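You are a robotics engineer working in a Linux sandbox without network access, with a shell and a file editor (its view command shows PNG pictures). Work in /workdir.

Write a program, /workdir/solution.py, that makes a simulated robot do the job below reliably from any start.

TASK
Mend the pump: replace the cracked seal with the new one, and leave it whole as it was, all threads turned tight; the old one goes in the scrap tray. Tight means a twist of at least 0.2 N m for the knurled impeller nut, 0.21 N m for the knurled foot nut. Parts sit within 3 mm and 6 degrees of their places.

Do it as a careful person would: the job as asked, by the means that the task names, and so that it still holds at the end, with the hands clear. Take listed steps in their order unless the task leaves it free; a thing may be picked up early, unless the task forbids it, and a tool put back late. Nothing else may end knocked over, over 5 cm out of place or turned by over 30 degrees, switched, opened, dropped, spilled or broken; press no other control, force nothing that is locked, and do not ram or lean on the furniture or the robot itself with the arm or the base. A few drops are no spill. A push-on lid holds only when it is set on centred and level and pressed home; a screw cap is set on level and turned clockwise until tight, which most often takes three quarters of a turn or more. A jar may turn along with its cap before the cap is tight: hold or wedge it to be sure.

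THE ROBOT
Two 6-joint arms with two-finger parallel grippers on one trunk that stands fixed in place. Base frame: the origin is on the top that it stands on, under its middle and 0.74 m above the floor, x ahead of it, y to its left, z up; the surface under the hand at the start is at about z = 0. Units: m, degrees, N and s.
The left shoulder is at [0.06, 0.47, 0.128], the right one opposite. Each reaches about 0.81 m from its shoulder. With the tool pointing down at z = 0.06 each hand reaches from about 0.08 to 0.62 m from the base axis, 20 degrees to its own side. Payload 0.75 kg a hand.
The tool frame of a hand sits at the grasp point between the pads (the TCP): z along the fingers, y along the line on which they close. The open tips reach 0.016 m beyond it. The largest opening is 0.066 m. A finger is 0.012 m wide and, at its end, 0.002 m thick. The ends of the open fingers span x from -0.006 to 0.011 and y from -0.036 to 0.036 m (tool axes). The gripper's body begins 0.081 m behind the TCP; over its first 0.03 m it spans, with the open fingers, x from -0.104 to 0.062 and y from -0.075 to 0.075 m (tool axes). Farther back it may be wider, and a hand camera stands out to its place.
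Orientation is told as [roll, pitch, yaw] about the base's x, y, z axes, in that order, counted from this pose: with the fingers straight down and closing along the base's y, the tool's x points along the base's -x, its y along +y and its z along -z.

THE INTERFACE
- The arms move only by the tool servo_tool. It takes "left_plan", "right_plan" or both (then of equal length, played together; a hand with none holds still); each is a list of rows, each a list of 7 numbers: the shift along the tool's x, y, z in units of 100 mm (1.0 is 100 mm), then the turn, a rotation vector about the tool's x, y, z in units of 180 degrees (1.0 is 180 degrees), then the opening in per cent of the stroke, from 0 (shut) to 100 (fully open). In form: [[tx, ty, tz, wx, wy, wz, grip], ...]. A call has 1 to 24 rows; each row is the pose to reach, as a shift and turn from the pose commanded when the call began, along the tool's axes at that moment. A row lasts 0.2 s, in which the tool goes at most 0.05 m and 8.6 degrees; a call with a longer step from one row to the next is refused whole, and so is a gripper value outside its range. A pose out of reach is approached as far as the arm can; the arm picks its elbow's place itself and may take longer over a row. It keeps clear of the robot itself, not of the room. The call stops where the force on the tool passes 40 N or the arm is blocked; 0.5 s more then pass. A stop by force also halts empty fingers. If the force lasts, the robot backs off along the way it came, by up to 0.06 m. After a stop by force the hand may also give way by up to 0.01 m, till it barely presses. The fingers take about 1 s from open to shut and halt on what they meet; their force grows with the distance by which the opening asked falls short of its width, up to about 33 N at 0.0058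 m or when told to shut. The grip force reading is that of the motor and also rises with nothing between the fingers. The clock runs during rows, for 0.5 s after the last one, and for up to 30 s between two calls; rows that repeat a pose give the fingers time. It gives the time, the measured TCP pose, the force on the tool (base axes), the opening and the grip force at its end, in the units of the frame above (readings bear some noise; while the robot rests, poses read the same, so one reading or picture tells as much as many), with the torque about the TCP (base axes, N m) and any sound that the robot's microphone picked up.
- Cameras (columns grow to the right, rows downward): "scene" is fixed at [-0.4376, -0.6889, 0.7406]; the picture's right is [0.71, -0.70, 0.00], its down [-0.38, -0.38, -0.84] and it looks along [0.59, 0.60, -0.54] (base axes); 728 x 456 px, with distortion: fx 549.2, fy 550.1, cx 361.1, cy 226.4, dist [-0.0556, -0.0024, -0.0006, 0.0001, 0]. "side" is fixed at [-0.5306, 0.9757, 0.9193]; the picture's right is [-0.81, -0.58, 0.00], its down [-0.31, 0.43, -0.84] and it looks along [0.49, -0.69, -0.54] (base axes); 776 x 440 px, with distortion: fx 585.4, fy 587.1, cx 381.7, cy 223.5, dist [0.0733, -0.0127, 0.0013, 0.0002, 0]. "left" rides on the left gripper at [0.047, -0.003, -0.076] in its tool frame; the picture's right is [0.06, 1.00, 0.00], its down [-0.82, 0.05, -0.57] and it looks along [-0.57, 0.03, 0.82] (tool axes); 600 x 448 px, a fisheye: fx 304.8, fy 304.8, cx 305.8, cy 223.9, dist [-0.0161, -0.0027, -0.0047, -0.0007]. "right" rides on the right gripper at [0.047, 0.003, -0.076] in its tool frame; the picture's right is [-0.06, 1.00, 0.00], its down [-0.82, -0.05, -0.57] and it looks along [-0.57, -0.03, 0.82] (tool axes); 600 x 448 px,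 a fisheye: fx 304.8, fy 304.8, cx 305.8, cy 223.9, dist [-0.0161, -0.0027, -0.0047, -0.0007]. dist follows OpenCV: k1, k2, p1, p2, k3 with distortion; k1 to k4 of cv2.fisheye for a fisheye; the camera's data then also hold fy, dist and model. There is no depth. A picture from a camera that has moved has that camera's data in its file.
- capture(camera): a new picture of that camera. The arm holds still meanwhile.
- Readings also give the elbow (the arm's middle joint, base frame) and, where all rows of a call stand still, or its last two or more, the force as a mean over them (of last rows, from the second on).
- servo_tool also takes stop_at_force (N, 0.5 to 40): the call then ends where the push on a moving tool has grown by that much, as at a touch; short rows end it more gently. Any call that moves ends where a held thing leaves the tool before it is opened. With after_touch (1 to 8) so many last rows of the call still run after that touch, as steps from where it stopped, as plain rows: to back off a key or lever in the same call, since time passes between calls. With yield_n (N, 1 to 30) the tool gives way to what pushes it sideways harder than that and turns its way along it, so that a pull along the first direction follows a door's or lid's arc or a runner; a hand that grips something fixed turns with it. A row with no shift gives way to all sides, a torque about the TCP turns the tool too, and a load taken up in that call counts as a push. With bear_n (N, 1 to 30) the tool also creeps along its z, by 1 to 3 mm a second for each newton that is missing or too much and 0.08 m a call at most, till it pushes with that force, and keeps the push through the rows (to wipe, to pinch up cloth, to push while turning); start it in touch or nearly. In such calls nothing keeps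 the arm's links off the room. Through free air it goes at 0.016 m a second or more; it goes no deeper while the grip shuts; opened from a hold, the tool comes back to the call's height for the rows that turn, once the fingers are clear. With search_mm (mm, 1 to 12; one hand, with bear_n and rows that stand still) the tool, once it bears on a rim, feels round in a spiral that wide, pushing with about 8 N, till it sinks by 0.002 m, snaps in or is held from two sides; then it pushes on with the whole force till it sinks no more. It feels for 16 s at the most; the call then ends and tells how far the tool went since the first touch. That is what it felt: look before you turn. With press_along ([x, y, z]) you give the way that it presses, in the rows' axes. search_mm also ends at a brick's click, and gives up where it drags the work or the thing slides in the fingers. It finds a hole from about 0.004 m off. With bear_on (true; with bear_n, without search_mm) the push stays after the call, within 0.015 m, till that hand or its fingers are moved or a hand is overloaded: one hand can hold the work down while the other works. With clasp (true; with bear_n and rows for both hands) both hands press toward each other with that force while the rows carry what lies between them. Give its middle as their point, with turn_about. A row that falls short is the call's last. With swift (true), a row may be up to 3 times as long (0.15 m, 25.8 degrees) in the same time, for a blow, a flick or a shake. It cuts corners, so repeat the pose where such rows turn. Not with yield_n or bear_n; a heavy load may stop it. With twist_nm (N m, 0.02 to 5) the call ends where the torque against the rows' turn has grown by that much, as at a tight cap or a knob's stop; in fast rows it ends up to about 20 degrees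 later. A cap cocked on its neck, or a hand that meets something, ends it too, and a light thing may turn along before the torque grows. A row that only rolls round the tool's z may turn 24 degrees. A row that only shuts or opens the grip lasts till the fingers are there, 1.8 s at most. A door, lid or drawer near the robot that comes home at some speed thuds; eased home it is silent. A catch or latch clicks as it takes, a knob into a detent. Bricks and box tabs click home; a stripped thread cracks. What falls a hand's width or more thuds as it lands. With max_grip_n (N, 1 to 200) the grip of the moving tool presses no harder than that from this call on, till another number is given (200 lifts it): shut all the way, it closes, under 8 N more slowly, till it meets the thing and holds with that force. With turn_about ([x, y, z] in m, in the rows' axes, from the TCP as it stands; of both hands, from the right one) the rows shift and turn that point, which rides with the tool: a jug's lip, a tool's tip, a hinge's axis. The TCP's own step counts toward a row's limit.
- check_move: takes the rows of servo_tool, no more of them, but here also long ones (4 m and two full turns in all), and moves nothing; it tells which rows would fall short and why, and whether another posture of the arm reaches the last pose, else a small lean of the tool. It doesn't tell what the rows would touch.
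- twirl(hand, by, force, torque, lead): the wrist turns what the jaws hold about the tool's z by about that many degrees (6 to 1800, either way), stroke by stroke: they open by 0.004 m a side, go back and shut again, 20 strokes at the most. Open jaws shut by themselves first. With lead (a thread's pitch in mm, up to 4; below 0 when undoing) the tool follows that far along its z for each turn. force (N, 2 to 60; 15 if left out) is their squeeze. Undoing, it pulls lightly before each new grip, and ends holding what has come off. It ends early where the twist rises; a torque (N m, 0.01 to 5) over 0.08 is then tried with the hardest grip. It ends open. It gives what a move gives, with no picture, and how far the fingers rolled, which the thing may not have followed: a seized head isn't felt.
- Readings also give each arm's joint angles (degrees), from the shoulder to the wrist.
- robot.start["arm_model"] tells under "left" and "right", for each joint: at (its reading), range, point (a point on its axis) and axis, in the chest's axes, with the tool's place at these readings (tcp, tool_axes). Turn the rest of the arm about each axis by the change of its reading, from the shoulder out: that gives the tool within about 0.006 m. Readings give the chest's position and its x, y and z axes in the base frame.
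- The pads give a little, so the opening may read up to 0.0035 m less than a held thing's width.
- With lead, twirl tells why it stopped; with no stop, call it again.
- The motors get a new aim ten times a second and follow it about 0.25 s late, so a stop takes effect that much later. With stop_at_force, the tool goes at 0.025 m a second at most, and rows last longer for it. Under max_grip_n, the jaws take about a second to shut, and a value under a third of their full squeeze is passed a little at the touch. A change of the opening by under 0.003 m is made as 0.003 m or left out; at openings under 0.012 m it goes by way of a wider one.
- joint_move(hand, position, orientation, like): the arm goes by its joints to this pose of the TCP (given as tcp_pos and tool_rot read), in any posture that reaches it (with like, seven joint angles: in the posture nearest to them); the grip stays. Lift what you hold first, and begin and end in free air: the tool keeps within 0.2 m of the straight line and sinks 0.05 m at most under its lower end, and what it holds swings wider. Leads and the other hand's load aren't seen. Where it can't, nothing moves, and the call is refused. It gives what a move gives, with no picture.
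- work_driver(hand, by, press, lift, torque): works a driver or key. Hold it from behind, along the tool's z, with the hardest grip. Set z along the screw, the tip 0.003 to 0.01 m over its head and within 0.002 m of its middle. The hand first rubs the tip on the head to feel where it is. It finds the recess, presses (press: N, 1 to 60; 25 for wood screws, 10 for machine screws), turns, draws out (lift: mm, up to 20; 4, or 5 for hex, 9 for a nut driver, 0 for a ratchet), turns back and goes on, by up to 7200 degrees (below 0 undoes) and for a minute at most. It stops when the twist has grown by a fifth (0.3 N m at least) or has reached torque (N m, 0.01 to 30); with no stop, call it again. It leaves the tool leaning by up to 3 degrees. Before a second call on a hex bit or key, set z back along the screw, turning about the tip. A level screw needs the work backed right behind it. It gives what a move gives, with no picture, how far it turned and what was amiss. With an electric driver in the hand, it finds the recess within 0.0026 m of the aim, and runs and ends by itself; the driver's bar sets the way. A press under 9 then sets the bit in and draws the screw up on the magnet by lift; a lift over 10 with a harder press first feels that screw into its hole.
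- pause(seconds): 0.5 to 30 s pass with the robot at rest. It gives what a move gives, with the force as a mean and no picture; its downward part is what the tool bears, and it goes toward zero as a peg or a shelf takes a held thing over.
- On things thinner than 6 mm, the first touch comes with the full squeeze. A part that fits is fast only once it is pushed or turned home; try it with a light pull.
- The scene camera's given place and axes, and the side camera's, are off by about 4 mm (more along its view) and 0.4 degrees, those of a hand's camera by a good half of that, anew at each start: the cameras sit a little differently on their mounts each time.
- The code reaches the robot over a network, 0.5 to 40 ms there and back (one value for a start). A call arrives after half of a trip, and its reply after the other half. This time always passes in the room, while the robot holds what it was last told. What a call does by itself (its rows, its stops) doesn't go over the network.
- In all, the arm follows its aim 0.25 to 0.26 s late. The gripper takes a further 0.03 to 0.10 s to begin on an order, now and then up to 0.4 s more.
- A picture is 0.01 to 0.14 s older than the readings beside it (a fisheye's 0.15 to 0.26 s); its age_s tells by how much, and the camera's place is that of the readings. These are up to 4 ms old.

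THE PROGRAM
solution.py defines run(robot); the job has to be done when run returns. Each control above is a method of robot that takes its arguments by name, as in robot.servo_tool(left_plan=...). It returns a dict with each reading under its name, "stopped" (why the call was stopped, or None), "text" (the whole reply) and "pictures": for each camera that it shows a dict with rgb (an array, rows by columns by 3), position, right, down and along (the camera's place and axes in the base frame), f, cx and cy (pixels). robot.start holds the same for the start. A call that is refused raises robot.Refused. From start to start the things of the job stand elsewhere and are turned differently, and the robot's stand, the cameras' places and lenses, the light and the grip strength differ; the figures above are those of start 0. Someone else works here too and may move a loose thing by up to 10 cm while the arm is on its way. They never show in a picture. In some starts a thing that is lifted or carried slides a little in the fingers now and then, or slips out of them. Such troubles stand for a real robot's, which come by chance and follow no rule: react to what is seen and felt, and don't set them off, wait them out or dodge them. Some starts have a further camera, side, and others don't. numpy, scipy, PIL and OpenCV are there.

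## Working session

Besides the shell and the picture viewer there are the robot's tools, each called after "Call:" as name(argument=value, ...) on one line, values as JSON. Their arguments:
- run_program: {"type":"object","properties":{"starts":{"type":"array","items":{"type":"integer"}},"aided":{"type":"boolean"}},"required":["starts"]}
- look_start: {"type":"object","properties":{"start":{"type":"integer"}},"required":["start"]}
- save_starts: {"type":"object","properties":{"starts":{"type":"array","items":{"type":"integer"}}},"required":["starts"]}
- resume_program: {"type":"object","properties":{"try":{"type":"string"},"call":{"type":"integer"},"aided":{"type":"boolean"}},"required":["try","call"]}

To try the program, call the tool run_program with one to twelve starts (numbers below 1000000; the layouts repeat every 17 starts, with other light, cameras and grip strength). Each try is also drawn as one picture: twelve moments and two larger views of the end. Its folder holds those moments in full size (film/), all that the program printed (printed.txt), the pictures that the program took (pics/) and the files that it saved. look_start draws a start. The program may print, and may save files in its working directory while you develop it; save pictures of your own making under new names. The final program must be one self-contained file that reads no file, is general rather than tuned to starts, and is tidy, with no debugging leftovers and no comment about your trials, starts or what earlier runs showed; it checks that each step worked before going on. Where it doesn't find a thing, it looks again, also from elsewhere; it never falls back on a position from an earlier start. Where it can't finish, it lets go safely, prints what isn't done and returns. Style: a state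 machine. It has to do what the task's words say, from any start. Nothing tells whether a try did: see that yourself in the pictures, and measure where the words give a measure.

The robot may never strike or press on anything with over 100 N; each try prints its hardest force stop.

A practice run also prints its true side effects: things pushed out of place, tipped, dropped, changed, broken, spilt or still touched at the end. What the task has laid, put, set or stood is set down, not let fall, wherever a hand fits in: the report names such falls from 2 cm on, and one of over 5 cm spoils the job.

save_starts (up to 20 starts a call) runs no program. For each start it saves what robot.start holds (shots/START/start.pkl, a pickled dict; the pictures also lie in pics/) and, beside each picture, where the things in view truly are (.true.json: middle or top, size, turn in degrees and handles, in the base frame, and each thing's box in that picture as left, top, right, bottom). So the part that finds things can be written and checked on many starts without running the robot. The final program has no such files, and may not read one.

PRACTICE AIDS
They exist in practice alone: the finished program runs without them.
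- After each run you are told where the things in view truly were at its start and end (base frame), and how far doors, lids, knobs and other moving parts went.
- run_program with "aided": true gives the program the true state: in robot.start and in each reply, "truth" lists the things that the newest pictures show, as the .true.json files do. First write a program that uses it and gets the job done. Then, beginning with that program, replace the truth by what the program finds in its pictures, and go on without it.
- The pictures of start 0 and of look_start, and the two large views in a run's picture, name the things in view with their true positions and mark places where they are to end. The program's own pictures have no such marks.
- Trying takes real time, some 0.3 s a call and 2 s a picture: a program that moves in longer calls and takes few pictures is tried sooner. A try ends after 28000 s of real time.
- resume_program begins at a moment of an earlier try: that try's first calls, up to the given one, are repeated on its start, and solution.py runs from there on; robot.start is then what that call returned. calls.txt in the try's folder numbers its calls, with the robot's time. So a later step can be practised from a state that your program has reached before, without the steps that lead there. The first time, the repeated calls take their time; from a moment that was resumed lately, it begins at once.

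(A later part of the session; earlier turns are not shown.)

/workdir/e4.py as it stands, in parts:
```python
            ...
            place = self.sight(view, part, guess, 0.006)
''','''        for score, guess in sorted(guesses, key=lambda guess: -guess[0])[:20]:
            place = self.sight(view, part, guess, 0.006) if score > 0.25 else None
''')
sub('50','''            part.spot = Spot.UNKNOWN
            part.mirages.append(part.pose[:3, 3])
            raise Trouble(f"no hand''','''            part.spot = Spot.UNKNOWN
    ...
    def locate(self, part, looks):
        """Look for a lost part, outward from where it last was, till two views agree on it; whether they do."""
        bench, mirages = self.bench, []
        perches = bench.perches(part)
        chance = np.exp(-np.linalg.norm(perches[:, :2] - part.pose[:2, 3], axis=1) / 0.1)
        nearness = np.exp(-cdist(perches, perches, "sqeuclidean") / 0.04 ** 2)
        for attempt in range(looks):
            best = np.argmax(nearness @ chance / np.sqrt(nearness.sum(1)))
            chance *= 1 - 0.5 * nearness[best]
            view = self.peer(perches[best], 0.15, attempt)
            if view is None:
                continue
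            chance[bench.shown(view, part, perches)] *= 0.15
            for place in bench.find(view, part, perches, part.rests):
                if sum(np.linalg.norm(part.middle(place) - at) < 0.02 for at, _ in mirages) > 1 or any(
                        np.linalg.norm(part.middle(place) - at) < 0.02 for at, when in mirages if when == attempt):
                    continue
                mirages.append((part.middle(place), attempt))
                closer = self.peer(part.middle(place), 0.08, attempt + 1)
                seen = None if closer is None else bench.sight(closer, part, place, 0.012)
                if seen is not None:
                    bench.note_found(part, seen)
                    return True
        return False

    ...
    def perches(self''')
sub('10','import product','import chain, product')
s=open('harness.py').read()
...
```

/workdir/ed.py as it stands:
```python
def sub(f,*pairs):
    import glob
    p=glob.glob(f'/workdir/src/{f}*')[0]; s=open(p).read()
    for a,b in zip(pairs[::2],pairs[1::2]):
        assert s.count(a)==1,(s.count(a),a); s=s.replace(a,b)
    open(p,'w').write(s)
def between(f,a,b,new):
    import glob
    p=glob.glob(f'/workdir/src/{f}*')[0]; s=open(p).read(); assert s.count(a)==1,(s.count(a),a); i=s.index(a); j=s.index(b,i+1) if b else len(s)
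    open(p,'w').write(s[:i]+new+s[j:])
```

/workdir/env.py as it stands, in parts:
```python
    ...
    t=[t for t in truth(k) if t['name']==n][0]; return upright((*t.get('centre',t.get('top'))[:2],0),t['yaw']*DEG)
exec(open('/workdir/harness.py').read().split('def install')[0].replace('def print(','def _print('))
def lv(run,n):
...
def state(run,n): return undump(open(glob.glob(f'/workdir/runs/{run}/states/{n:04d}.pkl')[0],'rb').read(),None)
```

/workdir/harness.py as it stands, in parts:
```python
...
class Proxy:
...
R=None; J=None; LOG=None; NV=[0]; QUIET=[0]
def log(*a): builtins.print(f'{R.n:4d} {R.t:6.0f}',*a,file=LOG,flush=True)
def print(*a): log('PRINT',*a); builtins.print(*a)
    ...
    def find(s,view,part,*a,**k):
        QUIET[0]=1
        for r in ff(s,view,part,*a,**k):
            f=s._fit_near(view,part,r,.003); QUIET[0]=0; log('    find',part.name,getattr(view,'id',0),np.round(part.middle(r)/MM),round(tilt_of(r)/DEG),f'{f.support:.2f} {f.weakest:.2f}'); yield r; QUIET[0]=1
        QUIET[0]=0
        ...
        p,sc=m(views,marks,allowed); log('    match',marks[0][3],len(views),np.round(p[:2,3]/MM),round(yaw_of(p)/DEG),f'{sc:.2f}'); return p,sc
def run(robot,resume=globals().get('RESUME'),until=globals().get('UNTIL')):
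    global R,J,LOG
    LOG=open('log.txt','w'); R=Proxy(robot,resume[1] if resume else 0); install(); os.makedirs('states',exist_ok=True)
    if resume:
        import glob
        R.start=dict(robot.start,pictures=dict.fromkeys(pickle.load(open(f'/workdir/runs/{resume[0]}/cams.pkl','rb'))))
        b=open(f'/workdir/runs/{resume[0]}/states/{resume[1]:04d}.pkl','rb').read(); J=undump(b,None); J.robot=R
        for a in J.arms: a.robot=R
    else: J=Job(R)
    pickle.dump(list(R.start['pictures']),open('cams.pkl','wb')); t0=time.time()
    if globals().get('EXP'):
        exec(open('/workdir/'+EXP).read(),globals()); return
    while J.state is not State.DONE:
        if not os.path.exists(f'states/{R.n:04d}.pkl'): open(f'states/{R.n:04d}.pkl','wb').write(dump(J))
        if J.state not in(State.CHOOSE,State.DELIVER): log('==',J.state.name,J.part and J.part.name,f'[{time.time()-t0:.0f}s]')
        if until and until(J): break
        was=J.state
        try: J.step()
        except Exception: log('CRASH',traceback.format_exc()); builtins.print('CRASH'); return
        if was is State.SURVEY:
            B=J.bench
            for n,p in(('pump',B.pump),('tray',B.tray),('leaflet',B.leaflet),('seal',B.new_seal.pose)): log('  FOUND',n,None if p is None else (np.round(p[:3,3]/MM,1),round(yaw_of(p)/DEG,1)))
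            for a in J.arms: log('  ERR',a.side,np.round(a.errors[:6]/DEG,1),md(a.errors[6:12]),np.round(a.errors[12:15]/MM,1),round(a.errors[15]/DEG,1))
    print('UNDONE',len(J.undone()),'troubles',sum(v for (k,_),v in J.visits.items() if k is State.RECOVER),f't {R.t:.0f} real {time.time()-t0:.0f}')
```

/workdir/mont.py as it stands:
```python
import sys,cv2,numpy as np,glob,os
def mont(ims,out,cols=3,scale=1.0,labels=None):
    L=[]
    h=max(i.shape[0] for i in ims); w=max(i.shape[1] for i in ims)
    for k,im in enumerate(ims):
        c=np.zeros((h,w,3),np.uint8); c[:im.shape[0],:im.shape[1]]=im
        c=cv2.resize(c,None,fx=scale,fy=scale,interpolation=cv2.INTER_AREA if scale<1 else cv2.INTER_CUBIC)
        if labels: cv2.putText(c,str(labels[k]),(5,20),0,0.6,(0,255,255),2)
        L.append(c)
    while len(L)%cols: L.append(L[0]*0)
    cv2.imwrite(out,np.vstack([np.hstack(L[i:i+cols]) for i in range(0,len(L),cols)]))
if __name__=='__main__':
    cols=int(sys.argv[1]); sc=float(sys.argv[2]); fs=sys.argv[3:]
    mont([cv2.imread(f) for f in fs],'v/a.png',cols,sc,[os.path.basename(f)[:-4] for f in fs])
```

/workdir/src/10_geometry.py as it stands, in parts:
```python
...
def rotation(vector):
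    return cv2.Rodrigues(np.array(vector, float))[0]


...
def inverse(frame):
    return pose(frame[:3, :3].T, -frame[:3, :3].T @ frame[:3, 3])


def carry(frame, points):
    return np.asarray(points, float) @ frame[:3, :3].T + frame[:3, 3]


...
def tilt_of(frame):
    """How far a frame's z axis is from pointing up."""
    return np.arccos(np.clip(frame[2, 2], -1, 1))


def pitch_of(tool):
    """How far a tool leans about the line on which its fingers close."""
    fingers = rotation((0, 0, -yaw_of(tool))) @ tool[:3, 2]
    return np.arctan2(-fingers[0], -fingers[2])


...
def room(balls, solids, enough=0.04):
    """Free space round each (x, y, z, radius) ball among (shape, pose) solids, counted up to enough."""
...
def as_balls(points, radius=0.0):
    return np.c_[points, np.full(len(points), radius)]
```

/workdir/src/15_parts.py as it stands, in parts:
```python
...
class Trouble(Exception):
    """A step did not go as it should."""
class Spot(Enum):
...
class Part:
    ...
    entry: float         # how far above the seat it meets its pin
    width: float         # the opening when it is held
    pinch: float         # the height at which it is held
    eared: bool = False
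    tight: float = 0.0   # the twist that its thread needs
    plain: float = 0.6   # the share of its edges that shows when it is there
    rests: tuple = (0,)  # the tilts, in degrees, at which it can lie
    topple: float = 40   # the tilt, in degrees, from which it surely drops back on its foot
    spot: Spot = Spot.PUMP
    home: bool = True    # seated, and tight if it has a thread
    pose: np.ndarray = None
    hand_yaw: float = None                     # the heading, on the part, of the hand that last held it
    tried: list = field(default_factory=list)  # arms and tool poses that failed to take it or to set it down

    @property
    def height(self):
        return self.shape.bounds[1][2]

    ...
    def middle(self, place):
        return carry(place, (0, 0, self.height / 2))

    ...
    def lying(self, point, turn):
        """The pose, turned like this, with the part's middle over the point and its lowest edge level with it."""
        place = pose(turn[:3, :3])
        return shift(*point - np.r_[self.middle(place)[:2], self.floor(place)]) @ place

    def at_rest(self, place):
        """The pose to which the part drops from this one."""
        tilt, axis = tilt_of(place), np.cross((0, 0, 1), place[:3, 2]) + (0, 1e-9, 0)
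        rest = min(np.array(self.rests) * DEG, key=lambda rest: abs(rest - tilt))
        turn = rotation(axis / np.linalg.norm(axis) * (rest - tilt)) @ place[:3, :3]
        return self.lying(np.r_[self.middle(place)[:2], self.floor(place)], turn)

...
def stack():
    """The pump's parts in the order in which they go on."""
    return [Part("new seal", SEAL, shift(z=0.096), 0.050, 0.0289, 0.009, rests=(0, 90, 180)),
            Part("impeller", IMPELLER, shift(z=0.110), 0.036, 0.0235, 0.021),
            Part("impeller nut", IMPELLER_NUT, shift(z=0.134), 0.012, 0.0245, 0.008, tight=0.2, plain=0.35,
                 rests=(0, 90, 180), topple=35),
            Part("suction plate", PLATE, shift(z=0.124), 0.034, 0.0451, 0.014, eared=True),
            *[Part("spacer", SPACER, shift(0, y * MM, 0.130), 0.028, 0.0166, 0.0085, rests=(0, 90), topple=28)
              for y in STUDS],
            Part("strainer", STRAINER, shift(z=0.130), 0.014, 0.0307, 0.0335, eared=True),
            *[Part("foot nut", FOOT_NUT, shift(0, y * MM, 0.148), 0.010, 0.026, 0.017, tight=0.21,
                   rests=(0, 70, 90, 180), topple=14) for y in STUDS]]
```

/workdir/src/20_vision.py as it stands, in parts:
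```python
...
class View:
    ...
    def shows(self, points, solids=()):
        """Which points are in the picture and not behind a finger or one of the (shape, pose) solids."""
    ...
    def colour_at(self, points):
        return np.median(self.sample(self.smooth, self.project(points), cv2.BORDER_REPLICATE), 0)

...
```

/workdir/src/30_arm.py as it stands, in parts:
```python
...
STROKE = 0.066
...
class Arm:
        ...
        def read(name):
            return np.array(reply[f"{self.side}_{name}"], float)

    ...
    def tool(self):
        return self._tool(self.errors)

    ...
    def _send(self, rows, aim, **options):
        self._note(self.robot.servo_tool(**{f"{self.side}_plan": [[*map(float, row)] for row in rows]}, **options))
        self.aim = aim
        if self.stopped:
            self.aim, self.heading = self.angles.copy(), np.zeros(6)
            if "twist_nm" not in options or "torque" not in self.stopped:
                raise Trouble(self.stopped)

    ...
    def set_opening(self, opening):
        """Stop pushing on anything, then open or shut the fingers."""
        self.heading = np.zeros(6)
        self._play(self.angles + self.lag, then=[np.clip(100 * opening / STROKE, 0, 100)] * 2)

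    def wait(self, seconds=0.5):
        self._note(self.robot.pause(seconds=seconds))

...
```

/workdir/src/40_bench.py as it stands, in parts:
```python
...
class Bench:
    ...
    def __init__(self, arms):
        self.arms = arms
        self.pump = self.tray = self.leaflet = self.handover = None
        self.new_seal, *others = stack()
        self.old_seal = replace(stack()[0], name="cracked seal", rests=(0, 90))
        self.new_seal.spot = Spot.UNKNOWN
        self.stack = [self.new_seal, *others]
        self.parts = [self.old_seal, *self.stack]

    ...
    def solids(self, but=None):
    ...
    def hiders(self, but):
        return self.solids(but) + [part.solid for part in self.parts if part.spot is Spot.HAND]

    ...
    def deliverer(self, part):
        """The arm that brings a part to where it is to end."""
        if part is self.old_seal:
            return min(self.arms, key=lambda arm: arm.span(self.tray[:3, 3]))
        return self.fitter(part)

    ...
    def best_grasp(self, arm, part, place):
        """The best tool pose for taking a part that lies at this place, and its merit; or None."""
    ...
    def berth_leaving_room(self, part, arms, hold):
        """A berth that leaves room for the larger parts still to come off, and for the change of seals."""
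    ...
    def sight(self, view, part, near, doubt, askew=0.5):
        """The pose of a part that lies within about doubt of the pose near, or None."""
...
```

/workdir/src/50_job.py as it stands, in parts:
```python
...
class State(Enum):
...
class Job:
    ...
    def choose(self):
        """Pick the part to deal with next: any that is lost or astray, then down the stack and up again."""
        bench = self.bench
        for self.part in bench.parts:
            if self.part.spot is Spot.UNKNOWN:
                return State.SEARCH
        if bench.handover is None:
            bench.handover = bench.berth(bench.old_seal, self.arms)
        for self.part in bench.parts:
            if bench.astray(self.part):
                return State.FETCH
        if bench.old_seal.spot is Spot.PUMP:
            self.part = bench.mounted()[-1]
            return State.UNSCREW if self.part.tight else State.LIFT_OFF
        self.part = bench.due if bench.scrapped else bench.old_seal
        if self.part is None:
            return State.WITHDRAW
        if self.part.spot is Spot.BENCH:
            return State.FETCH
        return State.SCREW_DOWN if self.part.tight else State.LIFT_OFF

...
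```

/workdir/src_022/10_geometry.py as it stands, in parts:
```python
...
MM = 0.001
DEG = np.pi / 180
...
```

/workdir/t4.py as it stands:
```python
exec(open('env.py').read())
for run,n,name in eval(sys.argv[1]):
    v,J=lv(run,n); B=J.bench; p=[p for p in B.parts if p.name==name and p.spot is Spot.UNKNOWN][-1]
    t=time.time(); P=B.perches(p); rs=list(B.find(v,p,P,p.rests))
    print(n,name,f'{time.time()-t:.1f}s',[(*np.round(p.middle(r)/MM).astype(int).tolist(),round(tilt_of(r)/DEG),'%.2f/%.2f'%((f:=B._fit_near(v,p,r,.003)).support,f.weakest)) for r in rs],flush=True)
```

```bash
cd /workdir && cat > e5.py <<'E'
from ed import *
sub('15','''    spot: Spot = Spot.PUMP
''','''    hues: tuple = (None,)  # the colours that it shows; None is grey
    spot: Spot = Spot.PUMP
''','0.036, 0.0235, 0.021)','0.036, 0.0235, 0.021, hues=(44,))','0.0451, 0.014, eared=True)','0.0451, 0.014, eared=True, hues=(197,))','rests=(0, 70, 90, 180), topple=14)','rests=(0, 70, 90, 180), topple=14, hues=(24,))')
sub('40','rests=(0, 90))','rests=(0, 90), hues=(None, 30))')
between('40','        for score, guess in sorted(guesses',None,'''        passed = [tool[:3, 3] for _, tool in part.tried]
        for score, guess in sorted(guesses, key=lambda guess: -guess[0])[:20]:
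            if score < 0.3 or sum(np.linalg.norm(part.middle(guess) - point) < 0.03 for point in passed) > 2:
                continue
            place = self.sight(view, part, guess, 0.006)
            if place is not None and self._plausible(view, part, place):
                passed += [part.middle(place)] * 3
                yield place

    def _plausible(self, view, part, place):
        """Whether the part would have room at this pose, and the picture has its colour there."""
        inside = 0.25 * part.middle(place) + 0.75 * carry(place, part.shape.cloud)
        shown = inside[view.shows(inside, self.hiders(part))]
        if not len(shown) or np.mean(room(as_balls(inside), self.solids(part)) < -0.5 * MM) > 0.15:
            return False
        hue, saturation, _ = cv2.cvtColor(np.float32([[view.colour_at(shown) / 255]]), cv2.COLOR_RGB2HSV)[0, 0]
        return any(saturation < 0.3 if its is None else saturation > 0.22 and abs(hue - its) < 15 for its in part.hues)
''')
between('50','            for place in bench.find(view, part, perches, part.rests):','                closer =','''            for place in islice(bench.find(view, part, perches, part.rests), 2):
''')
sub('50','bench, mirages = self.bench, []','bench = self.bench','''            part.spot = Spot.UNKNOWN
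            raise Trouble(f"no hand''','''            part.spot, part.tried = Spot.UNKNOWN, part.tried + [(None, part.pose)]
            raise Trouble(f"no hand''')
sub('10','chain, product','chain, islice, product')
s=open('harness.py').read()
s=s.replace("""    while J.state is not State.DONE:
        if not""","""    loop(until,t0)
def loop(until,t0):
    while J.state is not State.DONE:
        if not""")
s=s.replace("def run(robot,","""def slip(way=0.0):
    a=J.arm; p=a.tool@J.hold; a.grip=100*(J.part.width+.02)/STROKE; d=a.tool[:3,:3].T@np.array([np.cos(way),np.sin(way),0])
    try: a._send([[*(d*.04*k),0,0,0,a.grip] for k in range(1,4)],a.aim)
    except Trouble: pass
    a.aim=a.angles+a.lag; a.set_opening(STROKE); a.wait(2); log('SLIP',J.part.name,np.round(p[:3,3]/MM))
    for t in R.capture(camera='scene').get('truth') or []:
        if J.part.name.split()[-1] in t['name']: log('  TRUTH',t['name'],t.get('centre'))
    a.grip=0; a.opening=0.0
def run(robot,""")
open('harness.py','w').write(s)
E
python3 e5.py; R=021_start48; (python3 t4.py "[('$R',458,'foot nut'),('$R',480,'spacer'),('$R',500,'impeller nut'),('$R',517,'foot nut'),('$R',534,'spacer')]" > /tmp/a.txt 2>&1 & python3 t4.py "[('$R',554,'impeller'),('$R',573,'suction plate'),('$R',591,'strainer'),('$R',614,'new seal'),('$R',614,'impeller nut'),('$R',591,'spacer')]" > /tmp/b.txt 2>&1; wait; cat /tmp/a.txt /tmp/b.txt)
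cat > t6.py <<'E'
exec(open('env.py').read())
# offline: right a dropped part among the parked ones
rng=np.random.default_rng(int(sys.argv[2]))
for run,n in eval(sys.argv[1]):
  for trial in range(6):
    J=state(run,n); B=J.bench; p=B.parts[[1,3,5,8][rng.integers(4)]]; rest=rng.choice(p.rests[1:])
    while True:
        c=np.r_[B.pump[:2,3]+rng.normal(0,.13,2),0]; pl=p.lying(c,rotation((0,0,rng.uniform(0,6.28)))@rotation((0,rest*DEG,0)))
        if c[0]>-.04 and room(as_balls(carry(pl,p.shape.cloud)),B.solids(p)).min()>0.001 and not B.pump[0,3]-.1<c[0]<B.pump[0,3]-.1: break
    p.pose=pl; p.hand_yaw=None; row=f'{run[-2:]} {p.name} {rest} at {np.round(c[:2]/MM)}'; t=time.time()
    try:
      for stage in range(5):
        needy=B.deliverer(p); gs={a:g for a in J.arms if (g:=B.best_grasp(a,p,p.pose))}
        if not gs: row+=' NOGRASP'; break
        a=max(gs,key=lambda a:gs[a][1]+.012*(a is needy)); tool=gs[a][0]; hold=inverse(tool)@p.pose; p.spot=Spot.HAND
        pl=B.berth_leaving_room(p,[a]+[needy]*(needy is not a),hold); p.pose=p.at_rest(pl); p.spot=Spot.BENCH
        row+=f' |{a.side[0]} {pitch_of(tool)/DEG:.0f}>{pitch_of(pl@inverse(hold))/DEG:.0f} t{tilt_of(pl)/DEG:.0f} {np.round(pl[:2,3]/MM).astype(int)}'
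        if tilt_of(p.pose)<.1: break
    except Trouble as e: row+=f' TROUBLE {e}'
    print(row,f'{time.time()-t:.0f}s',flush=True)
E
(timeout 500 python3 t6.py "[('022_start51',478),('022_start56',433)]" 1 > /tmp/a.txt 2>&1 & timeout 500 python3 t6.py "[('020_start48',437),('022_start60',524)]" 2 > /tmp/b.txt 2>&1; wait; cat /tmp/a.txt /tmp/b.txt)
```

```text
458 foot nut 13.0s []
480 spacer 5.0s [(57, -52, 6, 0, '0.71/0.67'), (167, 18, 15, 90, '0.71/0.44')]
500 impeller nut 7.8s [(202, 316, 7, 180, '0.90/0.89'), (67, 265, 12, 90, '0.61/0.56'), (206, 267, 51, 0, '0.59/0.58'), (304, 212, 58, 90, '0.58/0.48')]
517 foot nut 11.6s [(289, 424, 12, 180, '0.88/0.86')]
534 spacer 5.4s [(241, 111, 9, 90, '0.82/0.77')]
554 impeller 1.5s [(284, 387, 15, 0, '0.91/0.85')]
573 suction plate 7.4s [(104, 293, 11, 0, '0.95/0.94')]
591 strainer 6.8s [(243, 252, 20, 0, '0.84/0.75'), (111, 296, 22, 0, '0.49/0.39')]
614 new seal 4.8s [(45, 192, 17, 90, '0.93/0.54'), (190, 133, 110, 90, '0.63/0.58')]
614 impeller nut 3.9s [(45, 192, 18, 90, '0.78/0.69'), (192, 133, 112, 90, '0.59/0.47'), (186, 192, 18, 90, '0.44/0.39'), (78, 116, 19, 90, '0.35/0.10'), (163, 174, 20, 90, '0.69/0.33'), (246, 198, 14, 90, '0.52/0.30')]
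591 spacer 5.9s [(190, 135, 15, 90, '0.78/0.78'), (46, 276, 9, 90, '0.75/0.55')]
51 impeller nut 180 at [207. 142.] NOGRASP 0s
51 new seal 90 at [ 231. -253.] |r -50>36 t4 [150 -30] 0s
51 impeller nut 180 at [11. 90.] |l -50>36 t94 [243 -32] |l -20>36 t34 [204 -49] 4s
51 spacer 90 at [ -7. 194.] |l -30>36 t24 [251  57] 0s
51 spacer 90 at [ 97. -63.] |l -0>-0 t90 [226 536] |l -50>36 t4 [-10 170] 1s
51 foot nut 70 at [ 199. -115.] |l -40>30 t0 [-30 110] 0s
56 new seal 90 at [104.  35.] |l -11>-10 t90 [377 450] |l -40>36 t14 [121   9] 0s
56 foot nut 70 at [258. 229.] NOGRASP 0s
56 new seal 90 at [ 58. 253.] |l -50>36 t4 [ 10 140] 0s
56 new seal 180 at [ 54. 160.] |l -50>36 t94 [374 456] |l -40>36 t14 [121   9] 1s
56 new seal 180 at [204.   6.] |l -40>36 t104 [374 456] |l -40>36 t14 [121   9] 1s
56 impeller nut 180 at [474.  11.] |l -50>36 t94 [398 383] |l -50>36 t4 [140 270] 0s
48 foot nut 70 at [243. 133.] |l -20>-0 t90 [274 468] |l 40>-45 t5 [279 481] 0s
48 impeller nut 180 at [251. 121.] TROUBLE there is no room on the bench for the impeller nut 4s
48 foot nut 180 at [ 11. 198.] |l -40>36 t104 [274 468] |l 40>-45 t5 [279 481] 1s
48 spacer 90 at [255. -50.] NOGRASP 0s
48 spacer 90 at [289. 231.] |l -30>36 t24 [250 133] 0s
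48 impeller nut 180 at [ 42. 181.] TROUBLE there is no room on the bench for the impeller nut 4s
60 foot nut 90 at [   9. -195.] |r -50>36 t4 [291  -1] 0s
60 spacer 90 at [51. 66.] |l -11>-10 t90 [186 276] |l 20>-45 t25 [129 133] 0s
60 spacer 90 at [ -16. -111.] |r -50>36 t4 [290 -10] 0s
60 foot nut 90 at [ 130. -114.] |r 20>20 t90 [ 366 -137] |r -50>36 t4 [291  -1] 1s
60 foot nut 70 at [ 294. -105.] |l -20>36 t14 [103 152] 0s
60 new seal 90 at [ 167. -105.] |r 30>30 t90 [ 377 -152] |r -30>36 t24 [ 353 -151] 0s
```

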